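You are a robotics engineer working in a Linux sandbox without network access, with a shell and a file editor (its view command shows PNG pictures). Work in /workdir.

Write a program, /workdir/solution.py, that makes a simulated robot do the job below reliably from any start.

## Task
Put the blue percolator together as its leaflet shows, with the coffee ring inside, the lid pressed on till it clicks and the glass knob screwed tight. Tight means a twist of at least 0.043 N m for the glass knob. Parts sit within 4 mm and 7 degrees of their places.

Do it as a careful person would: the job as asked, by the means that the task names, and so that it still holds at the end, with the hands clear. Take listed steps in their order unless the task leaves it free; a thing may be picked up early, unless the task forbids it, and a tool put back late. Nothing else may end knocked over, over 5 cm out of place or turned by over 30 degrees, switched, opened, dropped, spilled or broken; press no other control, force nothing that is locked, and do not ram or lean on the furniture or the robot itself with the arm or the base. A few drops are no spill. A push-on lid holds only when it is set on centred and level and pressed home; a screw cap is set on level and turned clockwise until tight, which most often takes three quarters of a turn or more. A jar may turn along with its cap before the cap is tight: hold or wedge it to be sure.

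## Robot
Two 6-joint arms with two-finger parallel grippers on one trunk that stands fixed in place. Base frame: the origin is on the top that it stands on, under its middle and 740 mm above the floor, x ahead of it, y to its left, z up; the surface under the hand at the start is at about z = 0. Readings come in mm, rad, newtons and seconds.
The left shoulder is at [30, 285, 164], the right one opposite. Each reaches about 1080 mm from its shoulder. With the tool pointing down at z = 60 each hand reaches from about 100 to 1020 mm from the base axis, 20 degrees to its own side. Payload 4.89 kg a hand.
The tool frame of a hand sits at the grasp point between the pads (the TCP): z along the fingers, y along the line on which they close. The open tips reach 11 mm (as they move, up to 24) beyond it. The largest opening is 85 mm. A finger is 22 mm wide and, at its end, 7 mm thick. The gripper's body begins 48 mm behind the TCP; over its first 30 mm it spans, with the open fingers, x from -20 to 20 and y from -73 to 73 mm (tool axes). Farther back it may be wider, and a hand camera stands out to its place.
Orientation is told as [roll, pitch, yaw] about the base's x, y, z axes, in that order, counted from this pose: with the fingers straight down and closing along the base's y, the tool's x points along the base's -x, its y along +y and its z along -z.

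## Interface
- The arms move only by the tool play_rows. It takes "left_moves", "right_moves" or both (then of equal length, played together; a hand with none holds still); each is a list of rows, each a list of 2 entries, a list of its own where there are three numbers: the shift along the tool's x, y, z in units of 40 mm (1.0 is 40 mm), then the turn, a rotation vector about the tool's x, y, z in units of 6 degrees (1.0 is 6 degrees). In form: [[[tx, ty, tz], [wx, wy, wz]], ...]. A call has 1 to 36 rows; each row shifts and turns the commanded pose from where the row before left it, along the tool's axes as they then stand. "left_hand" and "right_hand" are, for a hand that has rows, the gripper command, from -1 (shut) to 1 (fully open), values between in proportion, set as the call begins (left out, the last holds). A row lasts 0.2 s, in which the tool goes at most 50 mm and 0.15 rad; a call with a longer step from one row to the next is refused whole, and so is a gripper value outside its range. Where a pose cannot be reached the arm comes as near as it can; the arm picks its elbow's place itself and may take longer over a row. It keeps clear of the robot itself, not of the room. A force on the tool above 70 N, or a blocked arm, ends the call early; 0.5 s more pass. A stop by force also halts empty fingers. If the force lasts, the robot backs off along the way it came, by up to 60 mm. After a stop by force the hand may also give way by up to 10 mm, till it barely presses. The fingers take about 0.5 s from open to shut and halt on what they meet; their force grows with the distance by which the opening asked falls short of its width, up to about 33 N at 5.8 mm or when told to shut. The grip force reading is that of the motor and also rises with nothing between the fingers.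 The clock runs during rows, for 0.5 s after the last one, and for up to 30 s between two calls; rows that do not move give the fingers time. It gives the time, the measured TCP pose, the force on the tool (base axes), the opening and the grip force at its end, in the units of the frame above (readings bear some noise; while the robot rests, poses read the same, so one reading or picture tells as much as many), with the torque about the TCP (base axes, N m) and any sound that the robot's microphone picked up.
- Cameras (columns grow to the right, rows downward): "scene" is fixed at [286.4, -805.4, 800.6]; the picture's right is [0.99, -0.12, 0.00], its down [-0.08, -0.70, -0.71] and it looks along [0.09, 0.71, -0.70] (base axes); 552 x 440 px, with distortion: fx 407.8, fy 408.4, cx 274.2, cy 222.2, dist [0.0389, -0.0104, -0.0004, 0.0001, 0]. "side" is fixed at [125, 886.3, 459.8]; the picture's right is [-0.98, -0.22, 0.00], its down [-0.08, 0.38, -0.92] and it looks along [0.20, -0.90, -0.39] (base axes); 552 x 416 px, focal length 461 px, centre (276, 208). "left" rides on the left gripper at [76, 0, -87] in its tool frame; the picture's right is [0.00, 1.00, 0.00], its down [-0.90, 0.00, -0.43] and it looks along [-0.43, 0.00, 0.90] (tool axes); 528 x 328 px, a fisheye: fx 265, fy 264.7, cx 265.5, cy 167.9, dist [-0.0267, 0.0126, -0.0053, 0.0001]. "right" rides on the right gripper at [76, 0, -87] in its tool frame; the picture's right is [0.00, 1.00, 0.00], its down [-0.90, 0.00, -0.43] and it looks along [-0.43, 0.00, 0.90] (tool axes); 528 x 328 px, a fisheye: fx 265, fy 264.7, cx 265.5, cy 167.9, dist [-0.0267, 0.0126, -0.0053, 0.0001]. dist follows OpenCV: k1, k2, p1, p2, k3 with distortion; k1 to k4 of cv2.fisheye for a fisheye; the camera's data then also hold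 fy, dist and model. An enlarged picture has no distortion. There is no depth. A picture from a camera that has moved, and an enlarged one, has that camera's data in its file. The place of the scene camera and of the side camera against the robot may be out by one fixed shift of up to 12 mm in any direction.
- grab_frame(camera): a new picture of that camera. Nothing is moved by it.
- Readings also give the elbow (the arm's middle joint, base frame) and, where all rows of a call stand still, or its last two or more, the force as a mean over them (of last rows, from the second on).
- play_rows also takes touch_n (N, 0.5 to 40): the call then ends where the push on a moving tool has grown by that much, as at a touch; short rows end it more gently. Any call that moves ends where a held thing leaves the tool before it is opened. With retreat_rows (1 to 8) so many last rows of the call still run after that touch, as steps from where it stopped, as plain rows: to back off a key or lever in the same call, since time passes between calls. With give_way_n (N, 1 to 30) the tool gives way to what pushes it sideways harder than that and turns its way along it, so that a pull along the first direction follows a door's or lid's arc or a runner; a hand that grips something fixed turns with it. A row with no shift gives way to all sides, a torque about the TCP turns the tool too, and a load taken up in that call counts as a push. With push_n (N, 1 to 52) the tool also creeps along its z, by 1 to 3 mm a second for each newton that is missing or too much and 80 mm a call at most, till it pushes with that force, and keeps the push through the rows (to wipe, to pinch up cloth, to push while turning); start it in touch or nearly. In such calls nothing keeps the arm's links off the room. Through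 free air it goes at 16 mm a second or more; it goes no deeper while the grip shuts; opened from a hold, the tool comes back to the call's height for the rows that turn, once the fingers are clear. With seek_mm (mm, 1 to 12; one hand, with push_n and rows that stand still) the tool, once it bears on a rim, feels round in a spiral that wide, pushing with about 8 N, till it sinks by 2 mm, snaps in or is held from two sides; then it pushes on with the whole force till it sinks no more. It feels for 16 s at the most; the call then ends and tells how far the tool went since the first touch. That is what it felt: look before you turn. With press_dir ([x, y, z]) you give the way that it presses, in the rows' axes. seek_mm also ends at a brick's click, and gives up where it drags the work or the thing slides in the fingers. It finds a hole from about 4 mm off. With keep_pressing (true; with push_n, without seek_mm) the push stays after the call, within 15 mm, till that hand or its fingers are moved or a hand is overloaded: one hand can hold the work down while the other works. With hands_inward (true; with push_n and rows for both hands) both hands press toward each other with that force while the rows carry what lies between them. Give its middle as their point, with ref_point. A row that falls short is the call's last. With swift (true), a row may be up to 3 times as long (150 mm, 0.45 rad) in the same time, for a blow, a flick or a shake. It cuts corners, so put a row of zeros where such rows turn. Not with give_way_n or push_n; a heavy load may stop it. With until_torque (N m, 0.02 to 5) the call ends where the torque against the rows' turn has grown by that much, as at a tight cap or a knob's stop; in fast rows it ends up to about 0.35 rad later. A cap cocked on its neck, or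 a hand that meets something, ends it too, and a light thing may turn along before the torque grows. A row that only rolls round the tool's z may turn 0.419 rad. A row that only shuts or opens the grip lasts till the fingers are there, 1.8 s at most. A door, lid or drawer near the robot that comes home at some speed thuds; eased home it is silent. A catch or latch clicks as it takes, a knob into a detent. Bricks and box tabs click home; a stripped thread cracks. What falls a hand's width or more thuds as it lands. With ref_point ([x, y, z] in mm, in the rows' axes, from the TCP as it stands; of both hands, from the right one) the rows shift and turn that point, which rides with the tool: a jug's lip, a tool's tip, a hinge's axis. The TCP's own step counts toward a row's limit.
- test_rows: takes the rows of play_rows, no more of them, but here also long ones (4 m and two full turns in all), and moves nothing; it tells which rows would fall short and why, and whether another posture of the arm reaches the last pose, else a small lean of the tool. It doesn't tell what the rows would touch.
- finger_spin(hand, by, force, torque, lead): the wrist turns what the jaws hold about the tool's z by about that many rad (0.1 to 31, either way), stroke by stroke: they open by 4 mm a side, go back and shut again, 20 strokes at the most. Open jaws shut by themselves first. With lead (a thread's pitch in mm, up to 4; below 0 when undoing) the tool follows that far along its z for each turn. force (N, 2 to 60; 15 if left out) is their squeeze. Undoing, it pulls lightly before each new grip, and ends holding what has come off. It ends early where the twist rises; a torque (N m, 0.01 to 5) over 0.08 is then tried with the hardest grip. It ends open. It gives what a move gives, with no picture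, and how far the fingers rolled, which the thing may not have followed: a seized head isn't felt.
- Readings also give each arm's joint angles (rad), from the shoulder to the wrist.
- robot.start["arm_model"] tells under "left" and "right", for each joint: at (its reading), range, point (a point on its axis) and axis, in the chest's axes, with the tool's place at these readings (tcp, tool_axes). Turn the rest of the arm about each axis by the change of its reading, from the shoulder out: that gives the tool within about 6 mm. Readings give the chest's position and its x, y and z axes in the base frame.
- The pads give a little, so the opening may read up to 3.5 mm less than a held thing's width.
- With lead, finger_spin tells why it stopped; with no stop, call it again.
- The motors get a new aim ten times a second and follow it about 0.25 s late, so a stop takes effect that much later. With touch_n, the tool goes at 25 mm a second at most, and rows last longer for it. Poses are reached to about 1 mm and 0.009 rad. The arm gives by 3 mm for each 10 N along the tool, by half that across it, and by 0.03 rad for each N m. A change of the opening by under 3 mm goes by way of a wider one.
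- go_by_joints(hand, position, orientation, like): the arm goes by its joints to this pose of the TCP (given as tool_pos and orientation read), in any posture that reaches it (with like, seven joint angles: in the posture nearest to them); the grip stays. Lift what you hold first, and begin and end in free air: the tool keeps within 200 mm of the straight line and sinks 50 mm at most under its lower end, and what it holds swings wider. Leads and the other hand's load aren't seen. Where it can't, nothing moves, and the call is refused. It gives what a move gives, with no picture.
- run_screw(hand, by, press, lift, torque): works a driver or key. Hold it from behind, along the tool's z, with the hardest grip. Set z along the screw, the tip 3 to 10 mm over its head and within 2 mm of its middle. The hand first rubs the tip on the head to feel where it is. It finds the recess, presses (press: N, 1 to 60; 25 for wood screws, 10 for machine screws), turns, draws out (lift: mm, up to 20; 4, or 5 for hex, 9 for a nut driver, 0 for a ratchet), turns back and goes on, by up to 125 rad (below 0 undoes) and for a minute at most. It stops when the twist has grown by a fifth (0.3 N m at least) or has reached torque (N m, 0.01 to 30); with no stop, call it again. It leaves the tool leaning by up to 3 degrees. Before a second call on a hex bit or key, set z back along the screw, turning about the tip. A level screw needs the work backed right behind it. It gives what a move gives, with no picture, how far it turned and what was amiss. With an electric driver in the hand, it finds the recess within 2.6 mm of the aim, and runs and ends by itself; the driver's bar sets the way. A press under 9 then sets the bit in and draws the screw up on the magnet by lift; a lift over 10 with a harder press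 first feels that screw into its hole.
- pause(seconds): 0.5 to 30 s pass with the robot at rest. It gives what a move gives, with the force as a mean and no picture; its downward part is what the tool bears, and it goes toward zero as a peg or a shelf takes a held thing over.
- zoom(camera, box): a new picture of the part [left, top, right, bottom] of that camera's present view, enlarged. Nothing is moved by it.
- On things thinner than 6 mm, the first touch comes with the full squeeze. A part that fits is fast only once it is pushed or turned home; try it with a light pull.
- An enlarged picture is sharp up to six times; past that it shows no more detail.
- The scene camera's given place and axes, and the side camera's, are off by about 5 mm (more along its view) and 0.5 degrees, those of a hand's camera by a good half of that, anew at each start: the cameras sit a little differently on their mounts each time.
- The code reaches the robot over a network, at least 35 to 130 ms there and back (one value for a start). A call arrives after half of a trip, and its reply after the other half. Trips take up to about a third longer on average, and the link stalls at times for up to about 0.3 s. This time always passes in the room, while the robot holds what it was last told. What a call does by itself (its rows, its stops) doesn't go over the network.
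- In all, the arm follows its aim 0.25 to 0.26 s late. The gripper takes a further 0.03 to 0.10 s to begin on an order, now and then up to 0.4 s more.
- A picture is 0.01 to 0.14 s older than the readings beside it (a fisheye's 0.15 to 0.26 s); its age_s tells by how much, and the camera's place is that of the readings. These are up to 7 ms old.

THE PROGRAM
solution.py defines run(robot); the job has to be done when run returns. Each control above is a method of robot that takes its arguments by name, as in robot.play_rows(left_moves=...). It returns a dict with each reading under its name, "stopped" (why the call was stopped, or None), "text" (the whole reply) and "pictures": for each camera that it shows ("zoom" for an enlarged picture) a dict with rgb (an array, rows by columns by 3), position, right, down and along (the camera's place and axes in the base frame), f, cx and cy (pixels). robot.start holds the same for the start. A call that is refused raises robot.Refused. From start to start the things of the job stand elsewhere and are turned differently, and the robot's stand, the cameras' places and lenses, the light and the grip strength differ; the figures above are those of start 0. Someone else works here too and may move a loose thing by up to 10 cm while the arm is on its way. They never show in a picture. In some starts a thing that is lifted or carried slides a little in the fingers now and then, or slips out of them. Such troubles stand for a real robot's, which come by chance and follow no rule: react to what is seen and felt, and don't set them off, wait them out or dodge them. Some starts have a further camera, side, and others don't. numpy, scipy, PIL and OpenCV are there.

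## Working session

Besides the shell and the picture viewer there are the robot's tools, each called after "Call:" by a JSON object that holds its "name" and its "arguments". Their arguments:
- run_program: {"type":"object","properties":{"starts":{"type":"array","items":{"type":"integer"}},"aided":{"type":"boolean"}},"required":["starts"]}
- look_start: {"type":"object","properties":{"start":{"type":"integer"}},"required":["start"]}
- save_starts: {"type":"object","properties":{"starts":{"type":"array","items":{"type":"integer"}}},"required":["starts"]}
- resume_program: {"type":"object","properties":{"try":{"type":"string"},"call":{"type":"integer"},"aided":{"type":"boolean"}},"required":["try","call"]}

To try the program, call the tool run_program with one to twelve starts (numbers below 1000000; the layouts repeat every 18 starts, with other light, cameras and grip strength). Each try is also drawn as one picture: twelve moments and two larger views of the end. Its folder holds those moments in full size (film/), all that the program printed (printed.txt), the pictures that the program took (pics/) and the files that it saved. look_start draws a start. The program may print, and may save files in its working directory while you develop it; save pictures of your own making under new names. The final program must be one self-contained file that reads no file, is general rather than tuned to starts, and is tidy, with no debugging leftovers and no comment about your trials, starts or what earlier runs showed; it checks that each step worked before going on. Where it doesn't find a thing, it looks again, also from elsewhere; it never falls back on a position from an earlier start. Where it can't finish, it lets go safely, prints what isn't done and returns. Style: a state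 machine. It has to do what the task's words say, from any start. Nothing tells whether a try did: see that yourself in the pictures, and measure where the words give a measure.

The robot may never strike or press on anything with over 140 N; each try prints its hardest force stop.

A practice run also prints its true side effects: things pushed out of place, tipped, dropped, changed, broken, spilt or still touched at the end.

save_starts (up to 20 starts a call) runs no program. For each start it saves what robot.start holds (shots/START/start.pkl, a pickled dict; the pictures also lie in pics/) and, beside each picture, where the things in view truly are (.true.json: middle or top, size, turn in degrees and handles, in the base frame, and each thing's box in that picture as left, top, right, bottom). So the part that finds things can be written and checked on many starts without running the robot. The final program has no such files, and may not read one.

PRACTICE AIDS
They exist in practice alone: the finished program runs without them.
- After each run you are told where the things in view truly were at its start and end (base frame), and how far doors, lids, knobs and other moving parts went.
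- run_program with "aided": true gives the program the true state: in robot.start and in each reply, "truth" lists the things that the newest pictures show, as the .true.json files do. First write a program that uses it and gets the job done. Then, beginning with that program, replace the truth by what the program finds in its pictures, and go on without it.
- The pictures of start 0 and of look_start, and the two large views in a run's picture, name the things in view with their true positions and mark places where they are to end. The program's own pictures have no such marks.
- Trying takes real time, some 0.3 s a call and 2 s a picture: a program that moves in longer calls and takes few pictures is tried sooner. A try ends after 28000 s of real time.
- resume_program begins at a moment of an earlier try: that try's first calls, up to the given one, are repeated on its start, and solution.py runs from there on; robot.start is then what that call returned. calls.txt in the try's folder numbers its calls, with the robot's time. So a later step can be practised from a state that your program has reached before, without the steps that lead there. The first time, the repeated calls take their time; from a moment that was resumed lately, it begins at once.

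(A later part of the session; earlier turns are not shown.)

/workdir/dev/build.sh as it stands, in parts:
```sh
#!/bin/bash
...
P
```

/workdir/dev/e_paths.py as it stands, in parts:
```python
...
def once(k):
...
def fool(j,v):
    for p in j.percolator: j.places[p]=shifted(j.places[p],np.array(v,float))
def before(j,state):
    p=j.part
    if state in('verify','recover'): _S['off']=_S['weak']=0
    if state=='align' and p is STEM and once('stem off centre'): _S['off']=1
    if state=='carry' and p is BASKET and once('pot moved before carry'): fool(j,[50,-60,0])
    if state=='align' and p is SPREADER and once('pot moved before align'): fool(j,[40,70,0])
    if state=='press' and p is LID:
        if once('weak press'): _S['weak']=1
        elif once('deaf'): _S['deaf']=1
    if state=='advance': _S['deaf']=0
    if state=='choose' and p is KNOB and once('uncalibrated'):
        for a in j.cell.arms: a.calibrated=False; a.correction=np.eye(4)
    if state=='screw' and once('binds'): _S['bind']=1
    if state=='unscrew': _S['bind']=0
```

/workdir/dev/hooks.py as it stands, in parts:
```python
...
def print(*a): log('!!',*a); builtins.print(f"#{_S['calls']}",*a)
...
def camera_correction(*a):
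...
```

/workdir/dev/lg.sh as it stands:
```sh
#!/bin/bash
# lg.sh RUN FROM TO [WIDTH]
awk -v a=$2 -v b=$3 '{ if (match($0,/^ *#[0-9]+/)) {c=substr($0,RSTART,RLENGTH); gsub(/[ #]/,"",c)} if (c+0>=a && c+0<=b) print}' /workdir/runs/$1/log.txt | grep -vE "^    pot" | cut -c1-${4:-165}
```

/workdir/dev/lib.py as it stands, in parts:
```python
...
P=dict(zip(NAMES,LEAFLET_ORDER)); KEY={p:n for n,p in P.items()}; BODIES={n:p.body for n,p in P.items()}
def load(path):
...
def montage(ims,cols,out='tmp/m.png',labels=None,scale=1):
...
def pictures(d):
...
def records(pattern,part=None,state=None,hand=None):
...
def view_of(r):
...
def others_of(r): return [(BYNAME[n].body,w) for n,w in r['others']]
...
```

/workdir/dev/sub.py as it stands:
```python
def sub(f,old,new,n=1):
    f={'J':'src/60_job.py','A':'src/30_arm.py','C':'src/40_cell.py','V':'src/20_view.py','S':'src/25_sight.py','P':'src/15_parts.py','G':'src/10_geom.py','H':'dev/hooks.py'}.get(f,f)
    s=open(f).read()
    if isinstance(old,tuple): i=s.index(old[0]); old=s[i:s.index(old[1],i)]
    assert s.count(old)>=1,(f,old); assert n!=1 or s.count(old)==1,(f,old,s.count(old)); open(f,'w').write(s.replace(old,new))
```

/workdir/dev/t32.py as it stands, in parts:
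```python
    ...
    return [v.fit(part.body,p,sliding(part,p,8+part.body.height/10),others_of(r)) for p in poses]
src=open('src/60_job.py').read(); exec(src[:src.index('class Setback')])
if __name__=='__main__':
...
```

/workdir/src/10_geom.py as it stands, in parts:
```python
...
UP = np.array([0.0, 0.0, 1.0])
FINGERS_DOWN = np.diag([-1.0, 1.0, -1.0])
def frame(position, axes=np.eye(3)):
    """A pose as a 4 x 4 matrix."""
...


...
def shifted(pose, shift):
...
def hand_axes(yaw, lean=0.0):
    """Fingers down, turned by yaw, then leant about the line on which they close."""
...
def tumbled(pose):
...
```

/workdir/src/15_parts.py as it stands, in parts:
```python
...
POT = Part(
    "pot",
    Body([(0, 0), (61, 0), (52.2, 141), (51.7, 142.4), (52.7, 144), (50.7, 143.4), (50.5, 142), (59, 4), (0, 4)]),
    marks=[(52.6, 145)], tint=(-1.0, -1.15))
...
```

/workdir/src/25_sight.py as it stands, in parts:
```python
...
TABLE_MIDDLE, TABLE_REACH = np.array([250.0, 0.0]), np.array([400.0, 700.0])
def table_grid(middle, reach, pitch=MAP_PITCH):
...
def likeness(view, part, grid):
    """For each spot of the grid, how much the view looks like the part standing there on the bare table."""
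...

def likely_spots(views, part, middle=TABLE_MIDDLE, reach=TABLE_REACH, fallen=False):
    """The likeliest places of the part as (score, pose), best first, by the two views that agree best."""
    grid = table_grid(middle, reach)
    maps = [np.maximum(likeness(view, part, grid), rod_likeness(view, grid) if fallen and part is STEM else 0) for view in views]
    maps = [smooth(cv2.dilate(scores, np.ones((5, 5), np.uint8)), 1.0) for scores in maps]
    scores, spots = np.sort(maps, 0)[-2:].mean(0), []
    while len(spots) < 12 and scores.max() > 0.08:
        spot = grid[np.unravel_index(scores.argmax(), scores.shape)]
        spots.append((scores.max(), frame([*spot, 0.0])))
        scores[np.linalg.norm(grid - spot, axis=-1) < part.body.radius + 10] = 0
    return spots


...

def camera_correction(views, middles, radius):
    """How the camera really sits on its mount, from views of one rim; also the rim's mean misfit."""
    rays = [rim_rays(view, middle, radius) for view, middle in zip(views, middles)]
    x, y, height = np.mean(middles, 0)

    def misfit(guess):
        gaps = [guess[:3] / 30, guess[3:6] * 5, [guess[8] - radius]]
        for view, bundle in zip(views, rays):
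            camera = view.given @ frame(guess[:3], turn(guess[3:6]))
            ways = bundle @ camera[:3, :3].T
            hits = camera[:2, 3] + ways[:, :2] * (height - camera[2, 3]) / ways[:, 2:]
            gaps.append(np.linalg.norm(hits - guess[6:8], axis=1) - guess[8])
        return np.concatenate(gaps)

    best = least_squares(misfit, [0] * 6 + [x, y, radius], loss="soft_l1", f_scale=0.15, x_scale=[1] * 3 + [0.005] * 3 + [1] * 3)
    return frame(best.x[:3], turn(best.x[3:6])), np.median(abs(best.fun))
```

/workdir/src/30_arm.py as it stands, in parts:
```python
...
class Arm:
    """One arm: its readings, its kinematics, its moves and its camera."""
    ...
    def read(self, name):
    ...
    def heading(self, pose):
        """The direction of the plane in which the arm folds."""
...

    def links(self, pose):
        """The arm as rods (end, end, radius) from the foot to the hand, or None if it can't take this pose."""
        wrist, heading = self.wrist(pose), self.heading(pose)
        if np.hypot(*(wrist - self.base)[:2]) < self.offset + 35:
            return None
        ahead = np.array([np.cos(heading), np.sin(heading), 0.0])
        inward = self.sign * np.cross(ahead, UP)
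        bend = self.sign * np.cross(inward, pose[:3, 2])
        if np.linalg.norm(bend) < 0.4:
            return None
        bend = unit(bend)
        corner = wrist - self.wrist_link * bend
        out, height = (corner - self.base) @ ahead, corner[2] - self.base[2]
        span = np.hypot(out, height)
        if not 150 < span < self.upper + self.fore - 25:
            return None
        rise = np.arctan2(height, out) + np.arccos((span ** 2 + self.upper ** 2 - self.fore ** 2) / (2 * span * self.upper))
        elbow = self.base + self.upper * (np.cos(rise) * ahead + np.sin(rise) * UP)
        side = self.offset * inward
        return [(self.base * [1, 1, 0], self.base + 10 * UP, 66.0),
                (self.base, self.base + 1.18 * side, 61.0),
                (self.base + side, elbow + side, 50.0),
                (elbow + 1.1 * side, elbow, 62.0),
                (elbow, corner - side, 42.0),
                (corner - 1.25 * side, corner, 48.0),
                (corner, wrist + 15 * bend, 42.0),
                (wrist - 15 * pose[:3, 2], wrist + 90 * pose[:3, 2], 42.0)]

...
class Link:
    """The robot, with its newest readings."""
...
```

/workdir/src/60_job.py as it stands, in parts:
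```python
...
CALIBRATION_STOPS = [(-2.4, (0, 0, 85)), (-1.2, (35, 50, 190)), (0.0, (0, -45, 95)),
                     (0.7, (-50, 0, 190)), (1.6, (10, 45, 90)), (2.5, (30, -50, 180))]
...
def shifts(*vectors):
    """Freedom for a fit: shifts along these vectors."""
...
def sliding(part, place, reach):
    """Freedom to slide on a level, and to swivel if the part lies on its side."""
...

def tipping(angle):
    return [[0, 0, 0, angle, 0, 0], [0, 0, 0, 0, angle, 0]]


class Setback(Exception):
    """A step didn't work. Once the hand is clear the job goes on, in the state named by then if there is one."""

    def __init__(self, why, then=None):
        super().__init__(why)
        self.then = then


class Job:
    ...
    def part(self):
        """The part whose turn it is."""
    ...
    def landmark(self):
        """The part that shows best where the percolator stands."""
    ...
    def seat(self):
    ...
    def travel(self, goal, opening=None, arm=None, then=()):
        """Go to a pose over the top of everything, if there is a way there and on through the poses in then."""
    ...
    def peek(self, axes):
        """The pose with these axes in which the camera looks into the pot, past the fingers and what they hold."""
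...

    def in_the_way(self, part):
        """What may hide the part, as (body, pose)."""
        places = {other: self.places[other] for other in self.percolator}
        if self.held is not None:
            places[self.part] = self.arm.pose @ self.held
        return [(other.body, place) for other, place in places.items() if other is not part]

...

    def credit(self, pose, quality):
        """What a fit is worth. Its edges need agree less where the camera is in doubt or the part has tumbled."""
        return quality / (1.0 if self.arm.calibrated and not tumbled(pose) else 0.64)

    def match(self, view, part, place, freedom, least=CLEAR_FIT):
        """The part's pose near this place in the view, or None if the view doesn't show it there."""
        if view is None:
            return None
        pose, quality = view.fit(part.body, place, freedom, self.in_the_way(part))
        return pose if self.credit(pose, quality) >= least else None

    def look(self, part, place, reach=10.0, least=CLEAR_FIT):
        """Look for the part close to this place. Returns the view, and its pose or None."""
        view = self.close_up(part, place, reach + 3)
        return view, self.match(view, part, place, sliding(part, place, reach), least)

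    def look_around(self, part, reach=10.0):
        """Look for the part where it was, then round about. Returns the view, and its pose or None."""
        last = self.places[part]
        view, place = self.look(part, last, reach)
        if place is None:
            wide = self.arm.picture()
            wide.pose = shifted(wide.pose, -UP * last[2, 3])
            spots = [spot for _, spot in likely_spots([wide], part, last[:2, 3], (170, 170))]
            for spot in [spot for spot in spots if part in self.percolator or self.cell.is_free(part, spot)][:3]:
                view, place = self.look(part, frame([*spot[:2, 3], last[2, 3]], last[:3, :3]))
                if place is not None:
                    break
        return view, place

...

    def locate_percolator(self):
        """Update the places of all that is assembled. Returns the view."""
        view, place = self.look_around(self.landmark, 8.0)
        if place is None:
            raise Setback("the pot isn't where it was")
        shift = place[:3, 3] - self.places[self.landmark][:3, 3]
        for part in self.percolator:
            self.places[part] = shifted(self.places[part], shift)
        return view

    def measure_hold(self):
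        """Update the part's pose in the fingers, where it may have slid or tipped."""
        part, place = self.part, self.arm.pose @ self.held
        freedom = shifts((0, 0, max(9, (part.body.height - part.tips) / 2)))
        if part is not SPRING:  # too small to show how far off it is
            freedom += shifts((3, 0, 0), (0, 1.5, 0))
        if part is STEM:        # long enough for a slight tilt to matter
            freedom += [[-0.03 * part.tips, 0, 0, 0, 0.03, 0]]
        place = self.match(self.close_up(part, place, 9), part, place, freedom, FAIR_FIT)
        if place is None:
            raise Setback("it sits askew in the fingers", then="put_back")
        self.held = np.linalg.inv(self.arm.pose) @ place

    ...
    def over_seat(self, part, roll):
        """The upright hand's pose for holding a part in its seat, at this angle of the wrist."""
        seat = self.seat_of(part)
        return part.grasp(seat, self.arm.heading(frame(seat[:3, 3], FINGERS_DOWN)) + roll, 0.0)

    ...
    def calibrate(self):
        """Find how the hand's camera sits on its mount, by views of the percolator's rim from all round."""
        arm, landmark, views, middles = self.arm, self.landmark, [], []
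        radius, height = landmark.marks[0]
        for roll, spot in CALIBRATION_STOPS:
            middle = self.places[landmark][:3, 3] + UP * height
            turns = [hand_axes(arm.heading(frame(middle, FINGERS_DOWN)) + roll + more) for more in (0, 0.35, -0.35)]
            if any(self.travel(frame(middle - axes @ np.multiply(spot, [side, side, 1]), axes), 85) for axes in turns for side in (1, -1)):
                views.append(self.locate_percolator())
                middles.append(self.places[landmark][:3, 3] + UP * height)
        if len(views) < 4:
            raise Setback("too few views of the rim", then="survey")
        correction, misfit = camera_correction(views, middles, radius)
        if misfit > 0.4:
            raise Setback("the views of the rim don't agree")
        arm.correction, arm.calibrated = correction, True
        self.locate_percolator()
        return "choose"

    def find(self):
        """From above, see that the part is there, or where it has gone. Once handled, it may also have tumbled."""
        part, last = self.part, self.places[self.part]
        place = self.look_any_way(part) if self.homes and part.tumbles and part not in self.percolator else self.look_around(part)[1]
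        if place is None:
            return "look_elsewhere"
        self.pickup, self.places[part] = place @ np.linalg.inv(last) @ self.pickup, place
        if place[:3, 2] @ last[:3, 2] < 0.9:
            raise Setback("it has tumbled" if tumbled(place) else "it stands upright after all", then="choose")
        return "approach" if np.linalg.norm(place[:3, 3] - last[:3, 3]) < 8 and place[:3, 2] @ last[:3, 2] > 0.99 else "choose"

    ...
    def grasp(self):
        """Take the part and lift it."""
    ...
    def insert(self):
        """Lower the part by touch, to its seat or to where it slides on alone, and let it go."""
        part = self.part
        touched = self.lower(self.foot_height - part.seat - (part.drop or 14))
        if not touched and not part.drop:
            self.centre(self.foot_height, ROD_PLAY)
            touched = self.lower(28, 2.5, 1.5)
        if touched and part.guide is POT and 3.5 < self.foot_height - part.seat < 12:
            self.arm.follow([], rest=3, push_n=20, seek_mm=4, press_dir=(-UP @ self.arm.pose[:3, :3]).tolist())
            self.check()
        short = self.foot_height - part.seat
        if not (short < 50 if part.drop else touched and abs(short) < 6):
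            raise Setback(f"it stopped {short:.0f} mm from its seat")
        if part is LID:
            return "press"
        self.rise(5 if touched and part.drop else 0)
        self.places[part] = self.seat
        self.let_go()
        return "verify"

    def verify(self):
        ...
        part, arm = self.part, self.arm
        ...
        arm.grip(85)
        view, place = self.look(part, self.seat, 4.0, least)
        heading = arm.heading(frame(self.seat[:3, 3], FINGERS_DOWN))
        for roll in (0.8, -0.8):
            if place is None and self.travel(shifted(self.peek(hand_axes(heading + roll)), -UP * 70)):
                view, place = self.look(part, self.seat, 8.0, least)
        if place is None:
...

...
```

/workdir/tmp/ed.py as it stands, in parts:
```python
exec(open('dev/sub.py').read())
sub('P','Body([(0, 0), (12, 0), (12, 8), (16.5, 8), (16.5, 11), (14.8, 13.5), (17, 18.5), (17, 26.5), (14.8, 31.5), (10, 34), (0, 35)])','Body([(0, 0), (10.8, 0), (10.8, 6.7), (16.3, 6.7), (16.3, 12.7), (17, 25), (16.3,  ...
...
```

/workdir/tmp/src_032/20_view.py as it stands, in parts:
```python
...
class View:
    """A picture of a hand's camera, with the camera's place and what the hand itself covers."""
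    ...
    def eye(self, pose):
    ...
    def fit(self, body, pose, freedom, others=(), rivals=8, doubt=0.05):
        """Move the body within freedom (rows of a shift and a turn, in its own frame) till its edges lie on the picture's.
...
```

```bash
cd /workdir && dev/lg.sh 042_start73 440 462 | cut -c1-170; echo; dev/lg.sh 042_start73 206 222 | cut -c1-170; echo; dev/lg.sh 042_start78 124 162 | grep -v "p=\[" | cut -c1-170;  dev/lg.sh 042_start78 214 240 | grep -v "p=\[" | cut -c1-170; echo; dev/lg.sh 042_start71 63 125 | cut -c1-170
```

```text
   #440 p=[381.2, 117.5, 184.7] F=[-0.1, -0.5, -0.4] Tz=-0.02 w=34.9 row 3 (right hand): TOUCH 
#442 t=731 advance lid
#442 t=731 choose glass knob
!! >> uncalibrated
#442 t=731 calibrate glass knob
   #445 fit lid q=0.27 NO moved=[-0.4, -1.2, 0.0] tilt=0.0 err=[-0.7, -2.2, 0.0] true tilt 0
   #447 fit lid q=0.26 NO moved=[-0.1, -1.6, 0.0] tilt=0.0 err=[-0.4, -2.6, 0.0] true tilt 0
!! glass knob, calibrate: the pot isn't where it was
#447 t=736 recover glass knob
#449 t=740 choose glass knob
#449 t=740 calibrate glass knob
   #452 fit lid q=0.26 NO moved=[-0.4, -1.3, 0.0] tilt=0.0 err=[-0.7, -2.3, 0.0] true tilt 0
   #454 fit lid q=0.27 NO moved=[-0.5, -1.2, 0.0] tilt=0.0 err=[-0.8, -2.2, 0.0] true tilt 0
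!! glass knob, calibrate: the pot isn't where it was
#454 t=743 recover glass knob
#456 t=746 choose glass knob
#456 t=746 calibrate glass knob
   #459 fit lid q=0.27 NO moved=[-0.5, -1.4, 0.0] tilt=0.0 err=[-0.8, -2.4, 0.0] true tilt 0
   #461 fit lid q=0.27 NO moved=[-0.4, -1.5, 0.0] tilt=0.0 err=[-0.7, -2.5, 0.0] true tilt 0
!! glass knob, calibrate: the pot isn't where it was
#461 t=749 recover glass knob

#208 t=366 carry basket
!! >> pot moved before carry
   OFF pot [381.1 118.5] 112.0 p stem[-1.1, -2.5] spring[-1.1, -1.5]
   #211 fit pot q=-0.01 NO moved=[-2.4, 1.6, 0.0] tilt=0.0 err=[47.8, -59.1, 0.0] true tilt 0
   OFF pot [381.1 118.5] 112.0 p stem[-1.1, -2.5] spring[-1.1, -1.5]
!! basket, carry: the pot isn't where it was
#212 t=372 recover basket
#212 t=372 carry basket
   OFF pot [381.1 118.5] 112.0 p stem[-1.1, -2.5] spring[-1.1, -1.5]
   #215 fit pot q=-0.01 NO moved=[0.5, 2.6, 0.0] tilt=0.0 err=[50.7, -58.1, 0.0] true tilt 0
   OFF pot [381.1 118.5] 112.0 p stem[-1.1, -2.5] spring[-1.1, -1.5]
!! basket, carry: the pot isn't where it was
#216 t=374 recover basket
#216 t=374 put_back basket
   #219 p=[486.0, 463.7, 49.6] F=[0.2, -0.4, -0.4] Tz=0.02 w=14.8 row 8 (left hand): TOUCH 
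#221 t=388 choose basket
    left lean 0 roll 0.6

#124 t=207 carry basket
!! >> pot moved before carry
   OFF pot [ 189.6 -129.2] 5.0 p stem[-2.6, -0.8] spring[-1.6, 0.2]
   #127 fit pot q=-0.02 NO moved=[0.0, 0.1, 0.0] tilt=0.0 err=[48.9, -59.7, 0.0] true tilt 0
   OFF pot [ 189.6 -129.2] 5.0 p stem[-2.6, -0.8] spring[-1.6, 0.2]
!! basket, carry: the pot isn't where it was
#128 t=212 recover basket
#128 t=212 carry basket
   OFF pot [ 189.6 -129.2] 5.0 p stem[-2.6, -0.8] spring[-1.6, 0.2]
   #131 fit pot q=-0.02 NO moved=[0.0, -0.1, 0.0] tilt=0.0 err=[48.9, -59.9, 0.0] true tilt 0
   OFF pot [ 189.6 -129.2] 5.0 p stem[-2.6, -0.8] spring[-1.6, 0.2]
!! basket, carry: the pot isn't where it was
#132 t=215 recover basket
#132 t=215 put_back basket
#137 t=228 choose basket
    left lean 0 roll 0.4
#139 t=231 find basket
   #140 fit basket q=0.78 moved=[2.0, 1.5, 0.0] tilt=0.0 err=[-1.8, -0.2, 0.0] true tilt 0
#140 t=231 approach basket
   #143 fit basket q=0.71 moved=[0.5, -0.2, 0.0] tilt=0.0 err=[-1.3, -0.4, 0.0] true tilt 0
#145 t=242 grasp basket
#153 t=250 carry basket
   OFF pot [ 189.6 -129.2] 5.0 p stem[-2.6, -0.8] spring[-1.6, 0.2]
   #156 fit pot q=-0.02 NO moved=[-0.6, 2.8, 0.0] tilt=0.0 err=[48.3, -57.1, 0.0] true tilt 0
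   OFF pot [ 189.6 -129.2] 5.0 p stem[-2.6, -0.8] spring[-1.6, 0.2]
!! basket, carry: the pot isn't where it was
#157 t=256 recover basket
#157 t=256 carry basket
   OFF pot [ 189.6 -129.2] 5.0 p stem[-2.6, -0.8] spring[-1.6, 0.2]
   #160 fit pot q=-0.02 NO moved=[-0.8, 2.1, 0.0] tilt=0.0 err=[48.2, -57.7, 0.0] true tilt 0
   OFF pot [ 189.6 -129.2] 5.0 p stem[-2.6, -0.8] spring[-1.6, 0.2]
!! basket, carry: the pot isn't where it was
#161 t=258 recover basket
#161 t=258 put_back basket
#214 t=342 recover basket
#214 t=342 carry basket
   OFF pot [ 189.6 -129.2] 5.0 p stem[-2.6, -0.8] spring[-1.6, 0.2]
   #217 fit pot q=-0.02 NO moved=[0.0, -0.2, 0.0] tilt=0.0 err=[48.9, -60.1, 0.0] true tilt 0
   OFF pot [ 189.6 -129.2] 5.0 p stem[-2.6, -0.8] spring[-1.6, 0.2]
!! basket, carry: the pot isn't where it was
#218 t=345 recover basket
#218 t=345 put_back basket
#223 t=358 choose basket
    left lean 0 roll 1.1
#225 t=361 find basket
   #226 fit basket q=0.83 moved=[0.1, -0.4, 0.0] tilt=0.0 err=[-0.7, 0.0, 0.0] true tilt 0
#226 t=361 approach basket
   #229 fit basket q=0.72 moved=[0.1, 0.1, 0.0] tilt=0.0 err=[-0.6, 0.1, 0.0] true tilt 0
#231 t=372 grasp basket
#236 t=379 carry basket
   OFF pot [ 189.6 -129.2] 5.0 p stem[-2.6, -0.8] spring[-1.6, 0.2]
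   #239 fit pot q=-0.02 NO moved=[-0.2, 1.2, 0.0] tilt=0.0 err=[48.7, -58.6, 0.0] true tilt 0
   OFF pot [ 189.6 -129.2] 5.0 p stem[-2.6, -0.8] spring[-1.6, 0.2]
   OFF pot [ 189.6 -129.2] 5.0 p stem[-2.6, -0.8] spring[-1.6, 0.2]

   #63 fit pot q=0.85 moved=[-0.4, 0.0, 0.0] tilt=0.0 err=[-1.0, -0.4, 0.0] true tilt 0
#63 t=98 align pump stem
!! >> stem off centre
   #65 fit pump stem in hand q=0.84 moved=[-0.8, -0.3, 0.3] tilt=0.4 err=[-0.6, 0.2, 0.6] true tilt 0
   #66 fit pot q=0.65 moved=[0.0, -0.5, 0.0] tilt=0.0 err=[-1.0, -0.9, 0.0] true tilt 0
#73 t=107 insert pump stem
   #74 p=[283.0, 18.0, 145.5] F=[0.4, -1.1, -0.1] Tz=-0.01 w=8.0 None 
   #81 p=[282.2, 17.8, 136.1] F=[0.0, 0.2, 0.8] Tz=0.01 w=8.0 row 9 (left hand): TOUCH 
   #82 p=[281.0, 16.1, 114.7] F=[-1.2, 0.6, 3.4] Tz=-0.02 w=8.0 row 3 (left hand): it sank and bears again, or is held from two sides; the commanded pose is now the 
!! pump stem, insert: it stopped -17 mm from its seat
#82 t=125 recover pump stem
#83 t=129 carry pump stem
   OFF pot [279.6  15.6] 84.0 
   #86 fit pot q=0.85 moved=[-0.1, -0.1, 0.0] tilt=0.0 err=[-1.1, -0.6, 0.0] true tilt 0
#86 t=132 align pump stem
   #88 fit pump stem in hand q=0.83 moved=[-1.5, 1.4, 17.4] tilt=0.3 err=[-2.1, 0.9, 1.0] true tilt 0
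   #89 fit pot q=0.65 moved=[0.4, -0.4, 0.0] tilt=0.0 err=[-0.7, -0.9, 0.0] true tilt 0
#94 t=140 insert pump stem
   #95 p=[281.2, 14.2, 127.0] F=[0.3, 0.0, 0.5] Tz=-0.03 w=8.0 None 
   #103 p=[279.9, 13.4, 114.7] F=[0.0, 1.1, -0.1] Tz=0.02 w=8.0 row 10 (left hand): TOUCH 
#105 t=158 verify pump stem
   OFF pot [279.6  15.6] 84.0 p stem[0.4, -2.6]
   #107 fit pump stem q=0.82 moved=[-0.1, -1.3, 0.0] tilt=0.0 err=[-1.6, 0.7, 0.0] true tilt 0
#107 t=160 advance pump stem
#107 t=160 choose spring
    left lean 0 roll 0.1
#109 t=163 find spring
   #110 fit spring q=0.64 moved=[2.7, -0.4, 0.0] tilt=0.0 err=[-1.3, 0.6, 0.0] true tilt 0
#110 t=163 approach spring
   #112 p=[247.0, 207.4, 52.9] F=[0.9, 0.2, 0.4] Tz=-0.01 w=38.8 None 
   #113 p=[247.0, 207.4, 53.1] F=[-0.2, -0.6, 0.5] Tz=-0.01 w=38.8 None 
   #114 fit spring q=0.62 moved=[-0.1, -0.1, 0.0] tilt=0.0 err=[-1.3, 0.4, 0.0] true tilt 0
#116 t=176 grasp spring
   #117 p=[247.0, 207.3, 26.0] F=[-0.2, -0.6, 0.4] Tz=-0.02 w=38.8 None 
#120 t=182 carry spring
   OFF pot [279.6  15.6] 84.0 p stem[0.4, -2.6]
   #123 fit pot q=0.80 moved=[0.4, 0.2, 0.0] tilt=0.0 err=[-0.7, -0.3, 0.0] true tilt 0
   #123 fit pump stem q=0.74 moved=[-0.1, 0.2, 0.0] tilt=0.0 err=[-1.3, 1.1, 0.0] true tilt 0
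#123 t=186 align spring
   #125 fit spring in hand q=0.36 moved=[-0.0, -0.0, 1.7] tilt=0.2 err=[-0.2, 1.3, 1.6] true tilt 0
```

```bash
cd /workdir && cat > dev/t45.py <<'P'
from lib import *
ims=[];lab=[]
R0=pickle.load(open('shots/0/start.pkl','rb'))
class R: start=R0
MOUNT=Arm(Link(R),'left').mount
for run,call in (('042_start73',212),('042_start78',128),('042_start78',157),('042_start71',245),('042_start72',283),('042_start71',239)):
    rs=[r for r in records(run,part='pot') if r['call']<call]; r=rs[-1]
    f=pictures('runs/'+run).get(call) or pictures('runs/'+run)[call+1]
    v=View(load(f),np.eye(4),r['tool'],r['opening']); v.pose=r['cam']
    t=r['truth']; grid=table_grid(r['place'][:2,3],(170,170)); L=likeness(v,POT,grid)
    sp=likely_spots([v],POT,r['place'][:2,3],(170,170))
    print(run,call,f,t,[(round(float(s),2),p[:2,3].round()) for s,p in sp[:3]],L.max(),grid[np.unravel_index(L.argmax(),L.shape)])
    ims.append(np.ascontiguousarray(v.lens['rgb'][:,:,::-1])); lab.append(f'{run} {call}')
montage(ims,2,labels=lab)
import re
for n in('pot','lid'):
    q=[r['q'] for r in records('04[02]_*',part=n,state=['calibrate'])]; print(n,np.round(np.sort(q)[:40],2),len(q))
P
python3 dev/t45.py
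```

```text
042_start73 212 runs/042_start73/pics/244_left.png [381.05718901 118.48301796   0.        ] [] 0.07055229 [383.25 119.75]
042_start78 128 runs/042_start78/pics/152_left.png [ 189.55137158 -129.17660253    0.        ] [] 0.03613531 [ 236.5 -343. ]
042_start78 157 runs/042_start78/pics/184_left.png [ 189.55137158 -129.17660253    0.        ] [] 0.042338528 [ 268.5 -191. ]
042_start71 245 runs/042_start71/pics/279_right.png [278.58886575  15.57395441   0.        ] [] 0.03997051 [280.54688  15.96875]
042_start72 283 runs/042_start72/pics/320_left.png [ 425.5 -199.     0. ] [] 0.06951723 [ 428.125   -196.71875]
042_start71 239 runs/042_start71/pics/273_zoom.png [278.58886575  15.57395441   0.        ] [] 0.020358382 [296.79688 159.09375]
pot [0.41 0.42 0.43 0.43 0.43 0.43 0.44 0.44 0.44 0.44 0.45 0.45 0.45 0.45
 0.45 0.45 0.45 0.46 0.46 0.46 0.46 0.47 0.47 0.47 0.47 0.48 0.48 0.48
 0.48 0.48 0.48 0.49 0.49 0.49 0.49 0.49 0.49 0.49 0.49 0.49] 175
lid [0.26 0.26 0.26 0.26 0.27 0.27 0.27 0.27 0.27 0.27 0.27 0.27 0.27 0.27
 0.27 0.27 0.27 0.27 0.28 0.28 0.28 0.28 0.29 0.33 0.33 0.33 0.36 0.38
 0.38 0.39 0.41 0.44 0.45 0.48 0.49 0.5  0.51 0.54 0.55 0.59] 50
```

View /workdir/tmp/m.png

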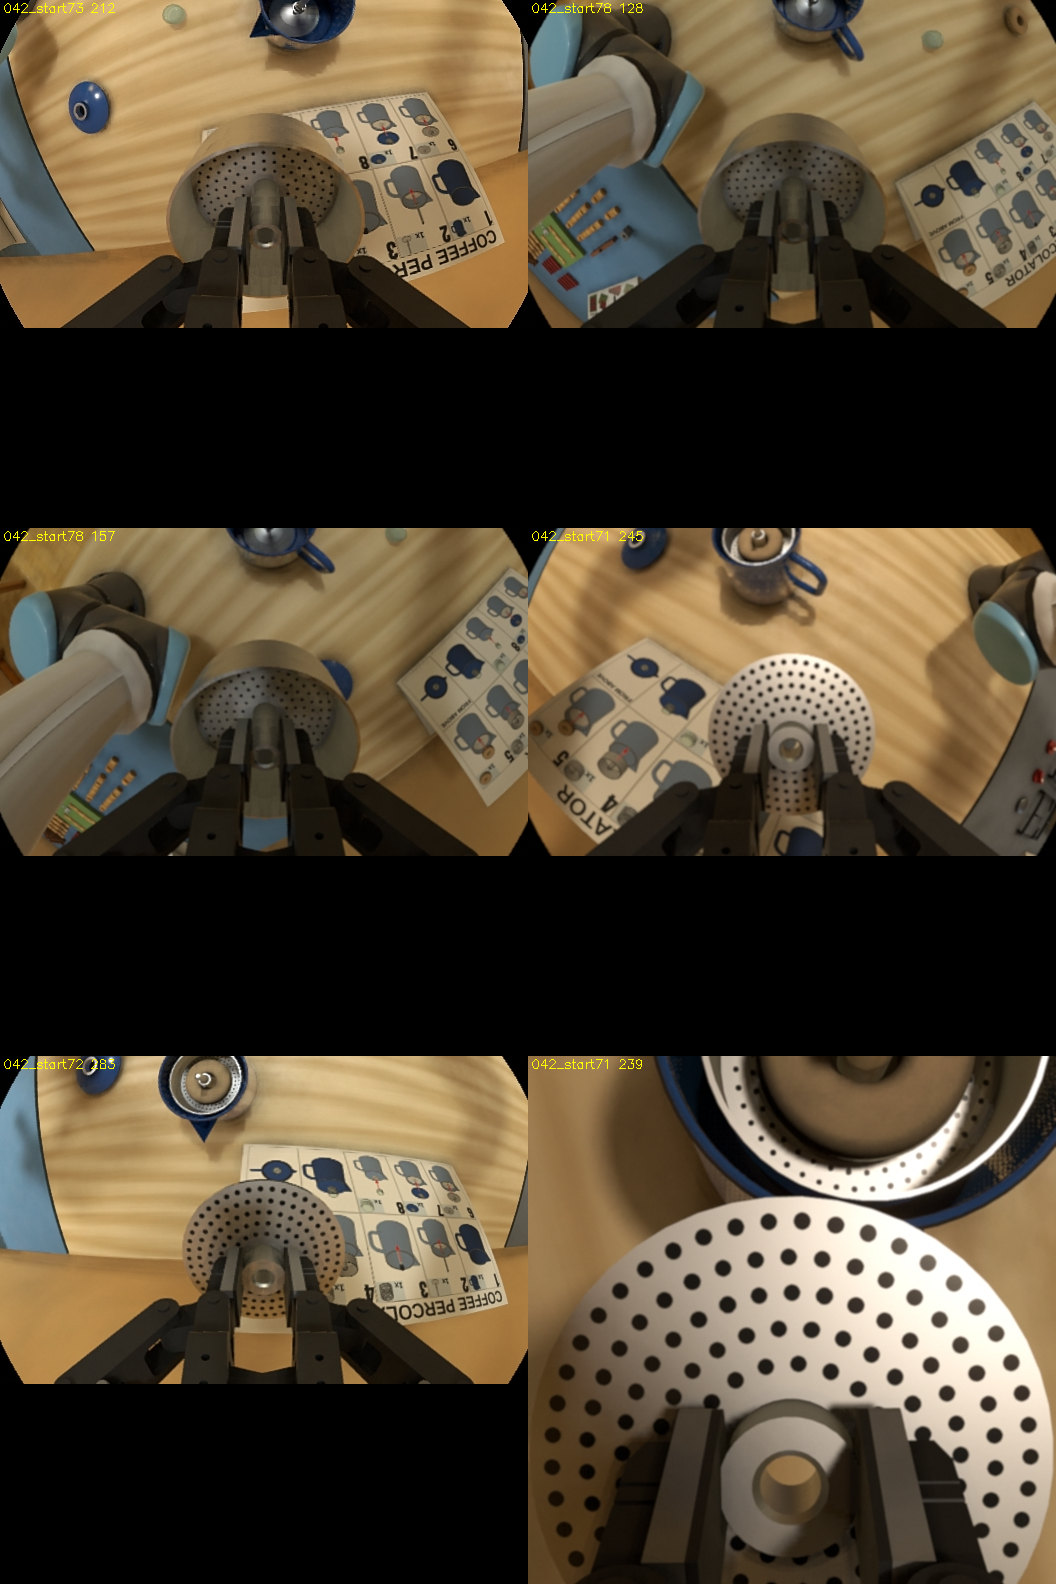

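```bash
cd /workdir && cat > dev/t46.py <<'P'
from lib import *
src=open('src/60_job.py').read(); exec(src[:src.index('class Setback')])
for n,pat in(('lid','042_*'),('pot','040_*')):
    out=[];t0=time.time()
    for r in records(pat,part=n,state=['calibrate']):
        if r['run']=='042_start73' and r['call']>450: continue
        v=view_of(r)
        if np.abs(v.pose-v.given).max()>0.3: continue
        p,q=v.fit(P[n].body,r['place'],shifts((8,0,0),(0,8,0),(0,0,8)),others_of(r))
        out.append((r['run'][-2:],round(float(r['q']),2),round(float(q),2),(p[:3,3]-r['truth']).round(1).tolist()))
    print(n,len(out),time.time()-t0)
    for o in sorted(out,key=lambda o:o[2])[:12]: print(o)
P
python3 dev/t46.py; grep -h correction runs/042_*/log.txt runs/040_*/log.txt
```

```text
lid 26 11.854544162750244
('71', 0.33, 0.69, [1.9, 0.8, 3.8])
('71', 0.48, 0.72, [-0.0, 2.6, 3.8])
('71', 0.38, 0.75, [1.9, -0.8, 4.0])
('72', 0.33, 0.75, [-2.1, 1.8, -5.6])
('78', 0.64, 0.75, [-1.8, 1.2, 1.2])
('78', 0.73, 0.75, [-1.7, -0.8, 0.8])
('71', 0.59, 0.76, [-0.5, -0.8, 2.8])
('71', 0.5, 0.77, [1.8, 0.7, 3.7])
('78', 0.77, 0.78, [0.1, 2.5, 0.7])
('71', 0.36, 0.79, [-0.7, 0.6, 3.8])
('72', 0.38, 0.79, [0.4, 0.1, 4.0])
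('78', 0.75, 0.79, [1.5, 1.9, 0.7])
pot 102 49.67271327972412
('74', 0.45, 0.58, [-1.6, -0.4, -3.3])
('71', 0.51, 0.59, [0.9, -1.7, 1.9])
('76', 0.49, 0.59, [-1.3, -4.7, 4.0])
('74', 0.5, 0.6, [-1.6, -1.6, 4.0])
('79', 0.53, 0.61, [0.9, 0.8, 2.9])
('78', 0.57, 0.63, [-1.5, -1.0, -1.7])
('78', 0.51, 0.63, [1.6, 1.3, 1.8])
('72', 0.48, 0.64, [2.1, -2.0, 4.8])
('74', 0.46, 0.64, [0.0, -3.2, -3.8])
('75', 0.61, 0.64, [2.1, 0.1, -1.0])
('76', 0.43, 0.64, [4.7, 0.5, 4.0])
('79', 0.48, 0.64, [-1.6, -0.6, 3.8])
   correction [-0.59 -3.12  0.8 ] [-0.36 -0.16  0.3 ] misfit 0.12
   correction [ 1.49 -0.9   4.39] [ 0.18 -0.06  0.45] misfit 0.108
   correction [ 1.49 -0.76  5.59] [ 0.25 -0.05  0.51] misfit 0.058
   correction [ 1.02  0.73 -5.5 ] [ 0.06  0.11 -0.06] misfit 0.076
   correction [ 1.28 -1.64  4.68] [ 0.08 -0.07 -0.03] misfit 0.135
   correction [ 0.74  1.   -4.05] [ 0.19  0.15 -0.01] misfit 0.081
   correction [ 0.86 -2.31  4.52] [-0.06  0.02 -0.07] misfit 0.035
   correction [-0.09 -0.94  5.03] [ 0.17  0.02 -0.05] misfit 0.107
   correction [ 1.98 -2.65  4.51] [ 0.07 -0.14  0.12] misfit 0.104
   correction [ 0.43  1.34 -1.27] [-0.04  0.06 -0.09] misfit 0.087
   correction [-0.69 -2.41  0.77] [ 0.04  0.01 -0.2 ] misfit 0.095
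   correction [-0.9  -2.62  0.63] [-0.02  0.06 -0.17] misfit 0.059
   correction [-0.29 -3.19  1.28] [-0.36 -0.2   0.19] misfit 0.113
   correction [ 1.53 -0.55  4.74] [ 0.26 -0.04  0.4 ] misfit 0.151
   correction [ 0.27  1.27 -5.04] [0.2  0.27 0.08] misfit 0.143
   correction [ 1.62 -1.86  4.81] [ 0.02 -0.14 -0.07] misfit 0.111
   correction [ 0.16 -1.35  4.27] [ 0.02 -0.03 -0.05] misfit 0.112
   correction [ 1.61 -2.69  4.09] [ 0.05 -0.03 -0.03] misfit 0.125
   correction [ 1.43 -0.58  5.04] [-0.13  0.15 -0.12] misfit 0.111
   correction [-3.54  2.92 -2.12] [-0.09  0.42 -0.19] misfit 0.103
   correction [ 0.49 -0.42 -2.11] [-0.08  0.06 -0.01] misfit 0.126
   correction [ 1.44  0.37 -1.13] [ 0.14  0.09 -0.21] misfit 0.134
   correction [-0.4   2.73  2.83] [ 0.15  0.2  -0.01] misfit 0.096
   correction [1.53 2.71 5.77] [-0.16  0.35  0.05] misfit 0.113
   correction [ 2.48 -0.87 -1.53] [-0.1  -0.04 -0.23] misfit 0.138
   correction [ 0.45  1.35 -0.95] [-0.03  0.05 -0.17] misfit 0.095
   correction [-0.79 -2.45  0.81] [-0.    0.04 -0.21] misfit 0.086
   correction [ 0.13 -1.46 -1.97] [-0.39  0.08  0.04] misfit 0.092
   correction [ 1.12 -3.62  3.28] [-0.34 -0.2   0.09] misfit 0.089
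```

```bash
cd /workdir && python3 - <<'P'
exec(open('dev/sub.py').read())
sub('J',('    def credit(self','    def match(self'),'')
sub('J','''def tipping(angle):''','''def credit(pose, quality):
    """What a fit is worth. The edges of a tumbled part agree less well."""
    return quality / 0.64 if tumbled(pose) else quality


def tipping(angle):''')
sub('J','self.credit(','credit(',n=3)
sub('H','self.credit(','credit(',n=2)
sub('J','''        return view, self.match(view, part, place, sliding(part, place, reach), least)
''','''        unknown_depth = [] if self.arm.calibrated else shifts((0, 0, 10))
        return view, self.match(view, part, place, sliding(part, place, reach) + unknown_depth, least)
''')
sub('J',"likely_spots([wide], part, last[:2, 3], (170, 170))]","likely_spots([wide], part, last[:2, 3], (170, 170), least=0.03)]")
sub('S',"reach=TABLE_REACH, fallen=False):","reach=TABLE_REACH, fallen=False, least=0.08):")
sub('S',"scores.max() > 0.08:","scores.max() > least:")
sub('J',('    def locate_percolator(self):','    def measure_hold'),'''    def sight_percolator(self):
        """Look for the landmark, and update the places of all that is assembled. Returns the view, and its pose or None."""
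        view, place = self.look_around(self.landmark, 8.0)
        if place is not None:
            shift = (place - self.places[self.landmark])[:3, 3] * [1, 1, 0]
            self.places.update({part: shifted(self.places[part], shift) for part in self.percolator})
        return view, place

    def locate_percolator(self):
        view, place = self.sight_percolator()
        if place is None:
            raise Setback("the pot isn't where it was", then="seek_pot")
        return view

''')
sub('J',('        arm, landmark, views, middles = self.arm','        if misfit > 0.4'),'''        arm, landmark, sightings = self.arm, self.landmark, []
        radius, height = landmark.marks[0]
        for roll, spot in CALIBRATION_STOPS:
            middle = self.places[landmark][:3, 3] + UP * height
            turns = [hand_axes(arm.heading(frame(middle, FINGERS_DOWN)) + roll + more) for more in (0, 0.35, -0.35)]
            if any(self.travel(frame(middle - axes @ np.multiply(spot, [side, side, 1]), axes), 85) for axes in turns for side in (1, -1)):
                view, place = self.sight_percolator()
                if place is not None:
                    sightings.append((view, place[:3, 3] + UP * height))
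        if len(sightings) < 4:
            raise Setback("too few views of the rim", then="seek_pot")
        correction, misfit = camera_correction(*zip(*sightings), radius, landmark.seat + height)
''')
sub('S','''def camera_correction(views, middles, radius):
    """How the camera really sits on its mount, from views of one rim; also the rim's mean misfit."""''','''def camera_correction(views, middles, radius, height):
    """How the camera really sits on its mount, from views of one rim at a known height; also the rim's mean misfit."""''')
sub('S',"x, y, height = np.mean(middles, 0)","x, y, _ = np.mean(middles, 0)")
sub('J','''    def find(self):
''','''    def seek_pot(self):
        """Look from all round for the percolator, which has been moved."""
        for roll in (1.3, -1.3, 2.5, -2.5, 0.0):
            if self.travel(shifted(self.peek(self.axes_over(self.places[POT], roll)), UP * 50)) and self.sight_percolator()[1] is not None:
                if self.held is not None:
                    return "carry" if self.fit_to_go else "put_back"
                return "verify" if self.part in self.percolator else "choose"
        raise Setback("the pot isn't to be found", then="survey" if self.held is None else "put_back")

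    def find(self):
''')
sub('J',"turns = [hand_axes(arm.heading(frame(middle, FINGERS_DOWN)) + roll + more) for more in (0, 0.35, -0.35)]","turns = [hand_axes(arm.yaw_over(middle, roll + more)) for more in (0, 0.35, -0.35)]")
sub('J',"if self.travel(shifted(self.peek(self.axes_over(self.places[POT], roll)), UP * 50)) and self.sight_percolator()[1] is not None:","if self.travel(self.lookout(roll, 50)) and self.sight_percolator()[1] is not None:")
sub('J','''        heading = arm.heading(frame(self.seat[:3, 3], FINGERS_DOWN))
        for roll in (0.8, -0.8):
            if place is None and self.travel(shifted(self.peek(hand_axes(heading + roll)), -UP * 70)):
''','''        for roll in (0.8, -0.8):
            if place is None and self.travel(self.lookout(roll, -70)):
''')
sub('J',"return part.grasp(seat, self.arm.heading(frame(seat[:3, 3], FINGERS_DOWN)) + roll, 0.0)","return part.grasp(seat, self.arm.yaw_over(seat[:3, 3], roll), 0.0)")
sub('J','''    def in_the_way(self, part):''','''    def lookout(self, roll, higher):
        """The upright hand's pose for peeking at this angle of the wrist, from so much higher."""
        return shifted(self.peek(hand_axes(self.arm.yaw_over(self.places[POT][:3, 3], roll))), UP * higher)

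    def in_the_way(self, part):''')
sub('A','''    def links(self, pose):''','''    def yaw_over(self, point, roll):
        """The yaw of the upright hand over this point, at this angle of the last joint."""
        return self.heading(frame(point, FINGERS_DOWN)) + roll

    def links(self, pose):''')
P
grep -n "landmark.seat\|places\[LID\]\|places\[part\] = place\|off_centre" src/60_job.py
```

```text
385:        correction, misfit = camera_correction(*zip(*sightings), radius, landmark.seat + height)
407:        self.pickup, self.places[part] = place @ np.linalg.inv(last) @ self.pickup, place
432:        self.pickup, self.places[part] = place @ np.linalg.inv(self.places[part]) @ self.pickup, place
513:            self.places[part] = place
515:        off_centre, self.places[part] = np.linalg.norm(place[:3, 3] - self.seat[:3, 3]), place
516:        if off_centre > (2.0 if part is STEM else 3.0) and not (part.drop or fastened):
531:                self.places[LID] = self.seat_of(LID)
```

```bash
cd /workdir && python3 - <<'P'
exec(open('dev/sub.py').read())
sub('J',"push_n=20, seek_mm=4","push_n=9, seek_mm=4")
s=open('dev/e_paths.py').read()
s=s.replace("    if state=='screw' and once('binds'): _S['bind']=1\n","    if state=='screw' and once('pot moved before screw'): fool(j,[-70,50,0])\n")
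s=s.replace("        if once('weak press'): _S['weak']=1\n        elif once('deaf'): _S['deaf']=1\n","        if once('deaf'): _S['deaf']=1\n")
s=s.replace("def before(j,state):\n","def before(j,state):\n    if state=='calibrate' and once('pot moved before calibrate'): fool(j,[70,60,0])\n")
open('dev/e_paths2.py','w').write(s)
P
dev/build.sh dev dev/e_paths2.py
```

```text
(no output)
```

Call:
{"name": "run_program", "arguments": {"starts": [73,78,80,81], "aided": true}}

```text
start 73: the program ran to its end; ended at 709 s after 425 calls; force stops 0; side effects: none; picture: runs/043_start73/film.png
truly, at the start (base frame, mm): enamel percolator pot middle [376.0, 129.0, 73.0], turned 113.0 degrees; pump stem middle [250.0, 395.0, 80.0], turned -64.0 degrees; basket spring middle [188.0, 131.0, 8.0], turned 122.0 degrees; coffee basket middle [493.0, 464.0, 23.0], turned 51.0 degrees; coffee filter ring middle [147.0, 244.0, 13.0], turned 51.0 degrees; spreader plate middle [143.0, -244.0, 9.0], turned -98.0 degrees; percolator lid middle [414.0, -300.0, 18.0], turned -23.0 degrees; glass knob middle [325.0, -66.0, 18.0], turned 165.0 degrees; percolator leaflet middle [640.0, 120.0, 133.0], turned -93.0 degrees
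truly, at the end (base frame, mm): enamel percolator pot middle [381.0, 129.0, 73.0], turned 109.0 degrees; pump stem middle [386.0, 114.0, 84.0], turned 109.0 degrees; coffee basket middle [385.0, 114.0, 107.0], turned -12.0 degrees; coffee filter ring middle [384.0, 114.0, 101.0], turned 29.0 degrees; spreader plate middle [385.0, 114.0, 139.0], turned -56.0 degrees; percolator lid middle [385.0, 115.0, 155.0], turned 24.0 degrees; glass knob middle [385.0, 115.0, 184.0], turned 177.0 degrees; percolator leaflet middle [640.0, 120.0, 133.0], turned -93.0 degrees; red knob middle [355.0, 860.0, 14.0], turned -40.0 degrees; red knob middle [270.0, 860.0, 14.0], turned -155.0 degrees; small grate middle [270.0, 990.0, 21.0], turned -92.0 degrees
#24 >> pot moved before calibrate
#59 >> stem off centre
#72 pump stem, verify: it sits off centre
#168 >> pot moved before carry
#234 >> pot moved before align
#237 spreader plate, align: the pot isn't where it was
#303 >> deaf
#310 >> uncalibrated
#357 >> pot moved before screw
sounds snap calls 425 pics 91 real 1184

start 78: the program ran to its end; ended at 655 s after 416 calls; force stops 0; side effects: none; picture: runs/043_start78/film.png
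truly, at the start (base frame, mm): enamel percolator pot middle [200.0, -130.0, 73.0], turned 6.0 degrees; pump stem middle [323.0, 170.0, 80.0], turned -87.0 degrees; basket spring middle [195.0, 199.0, 8.0], turned 25.0 degrees; coffee basket middle [450.0, 130.0, 23.0], turned -162.0 degrees; coffee filter ring middle [356.0, 279.0, 13.0], turned -170.0 degrees; spreader plate middle [179.0, 98.0, 9.0], turned 65.0 degrees; percolator lid middle [455.0, -248.0, 18.0], turned -53.0 degrees; glass knob middle [325.0, 38.0, 18.0], turned -65.0 degrees; percolator leaflet middle [649.0, 75.0, 133.0], turned -90.0 degrees
truly, at the end (base frame, mm): enamel percolator pot middle [201.0, -130.0, 73.0], turned -2.0 degrees; pump stem middle [187.0, -129.0, 84.0], turned -135.0 degrees; coffee basket middle [187.0, -128.0, 107.0], turned -156.0 degrees; coffee filter ring middle [187.0, -129.0, 101.0], turned 141.0 degrees; spreader plate middle [187.0, -129.0, 139.0], turned 43.0 degrees; percolator lid middle [188.0, -130.0, 155.0], turned -26.0 degrees; glass knob middle [188.0, -130.0, 184.0], turned -70.0 degrees; small grate middle [440.0, 990.0, 21.0], turned -88.0 degrees
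#24 >> pot moved before calibrate
#64 >> stem off centre
#131 >> pot moved before carry
#138 basket, carry: the pot isn't where it was
#210 >> pot moved before align
#213 spreader plate, align: the pot isn't where it was
#288 >> deaf
#295 >> uncalibrated
#346 >> pot moved before screw
sounds snap calls 416 pics 90 real 1195

start 80: the program ran to its end; ended at 632 s after 391 calls; force stops 0; side effects: none; picture: runs/043_start80/film.png
truly, at the start (base frame, mm): enamel percolator pot middle [262.0, 26.0, 73.0], turned -85.0 degrees; pump stem middle [95.0, 177.0, 80.0], turned 66.0 degrees; basket spring middle [424.0, 221.0, 8.0], turned -157.0 degrees; coffee basket middle [410.0, 123.0, 23.0], turned 90.0 degrees; coffee filter ring middle [266.0, 299.0, 13.0], turned 114.0 degrees; spreader plate middle [263.0, -298.0, 9.0], turned 114.0 degrees; percolator lid middle [425.0, -341.0, 18.0], turned -51.0 degrees; glass knob middle [335.0, -475.0, 18.0], turned -164.0 degrees; percolator leaflet middle [648.0, -11.0, 133.0], turned -90.0 degrees
truly, at the end (base frame, mm): enamel percolator pot middle [263.0, 28.0, 73.0], turned -89.0 degrees; pump stem middle [264.0, 41.0, 84.0], turned 80.0 degrees; basket spring middle [265.0, 40.0, 77.0], turned 168.0 degrees; coffee basket middle [264.0, 41.0, 107.0], turned 65.0 degrees; coffee filter ring middle [263.0, 42.0, 101.0], turned 63.0 degrees; spreader plate middle [264.0, 41.0, 139.0], turned -131.0 degrees; percolator lid middle [264.0, 42.0, 155.0], turned 5.0 degrees; glass knob middle [264.0, 42.0, 184.0], turned -77.0 degrees; red knob middle [355.0, 760.0, 14.0], turned -40.0 degrees; red knob middle [270.0, 760.0, 14.0], turned -155.0 degrees; burner cap middle [440.0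, 760.0, 8.0], turned -90.0 degrees
#24 >> pot moved before calibrate
#62 >> stem off centre
#119 >> pot moved before carry
#203 >> pot moved before align
#206 spreader plate, align: the pot isn't where it was
#213 spreader plate, carry: the pot isn't where it was
#265 >> deaf
#272 >> uncalibrated
#322 >> pot moved before screw
sounds snap calls 391 pics 88 real 1110

start 81: the program ran to its end; ended at 762 s after 473 calls; force stops 0; side effects: none; picture: runs/043_start81/film.png
truly, at the start (base frame, mm): enamel percolator pot middle [252.0, -135.0, 73.0], turned 170.0 degrees; pump stem middle [269.0, 63.0, 80.0], turned 34.0 degrees; basket spring middle [188.0, 276.0, 8.0], turned 97.0 degrees; coffee basket middle [420.0, 53.0, 23.0], turned -90.0 degrees; coffee filter ring middle [346.0, 221.0, 13.0], turned -165.0 degrees; spreader plate middle [32.0, -169.0, 9.0], turned 68.0 degrees; percolator lid middle [331.0, -297.0, 18.0], turned -166.0 degrees; glass knob middle [194.0, -428.0, 18.0], turned 7.0 degrees; percolator leaflet middle [584.0, -97.0, 133.0], turned -92.0 degrees
truly, at the end (base frame, mm): enamel percolator pot middle [262.0, -131.0, 73.0], turned 164.0 degrees; pump stem middle [274.0, -135.0, 84.0], turned 32.0 degrees; coffee basket middle [274.0, -135.0, 107.0], turned -52.0 degrees; coffee filter ring middle [274.0, -135.0, 101.0], turned 157.0 degrees; spreader plate middle [274.0, -136.0, 139.0], turned 93.0 degrees; percolator lid middle [276.0, -136.0, 155.0], turned -142.0 degrees; glass knob middle [276.0, -136.0, 184.0], turned 62.0 degrees; small grate middle [390.0, 840.0, 21.0], turned -88.0 degrees; percolator leaflet middle [584.0, -97.0, 133.0], turned -92.0 degrees; small grate middle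 [220.0, 840.0, 21.0], turned -92.0 degrees; burner cap middle [390.0, 710.0, 8.0], turned -90.0 degrees; red knob middle [305.0, 710.0, 14.0], turned -40.0 degrees; red knob middle [220.0, 710.0, 14.0], turned -155.0 degrees
#24 >> pot moved before calibrate
#64 >> stem off centre
#79 pump stem, verify: it sits off centre
#185 >> pot moved before carry
#192 basket, carry: the pot isn't where it was
#222 coffee ring, approach: it isn't where it was
#292 >> pot moved before align
#295 spreader plate, align: the pot isn't where it was
#303 spreader plate, carry: the pot isn't where it was
#345 >> deaf
#352 >> uncalibrated
#406 >> pot moved before screw
sounds snap calls 473 pics 109 real 1296
```

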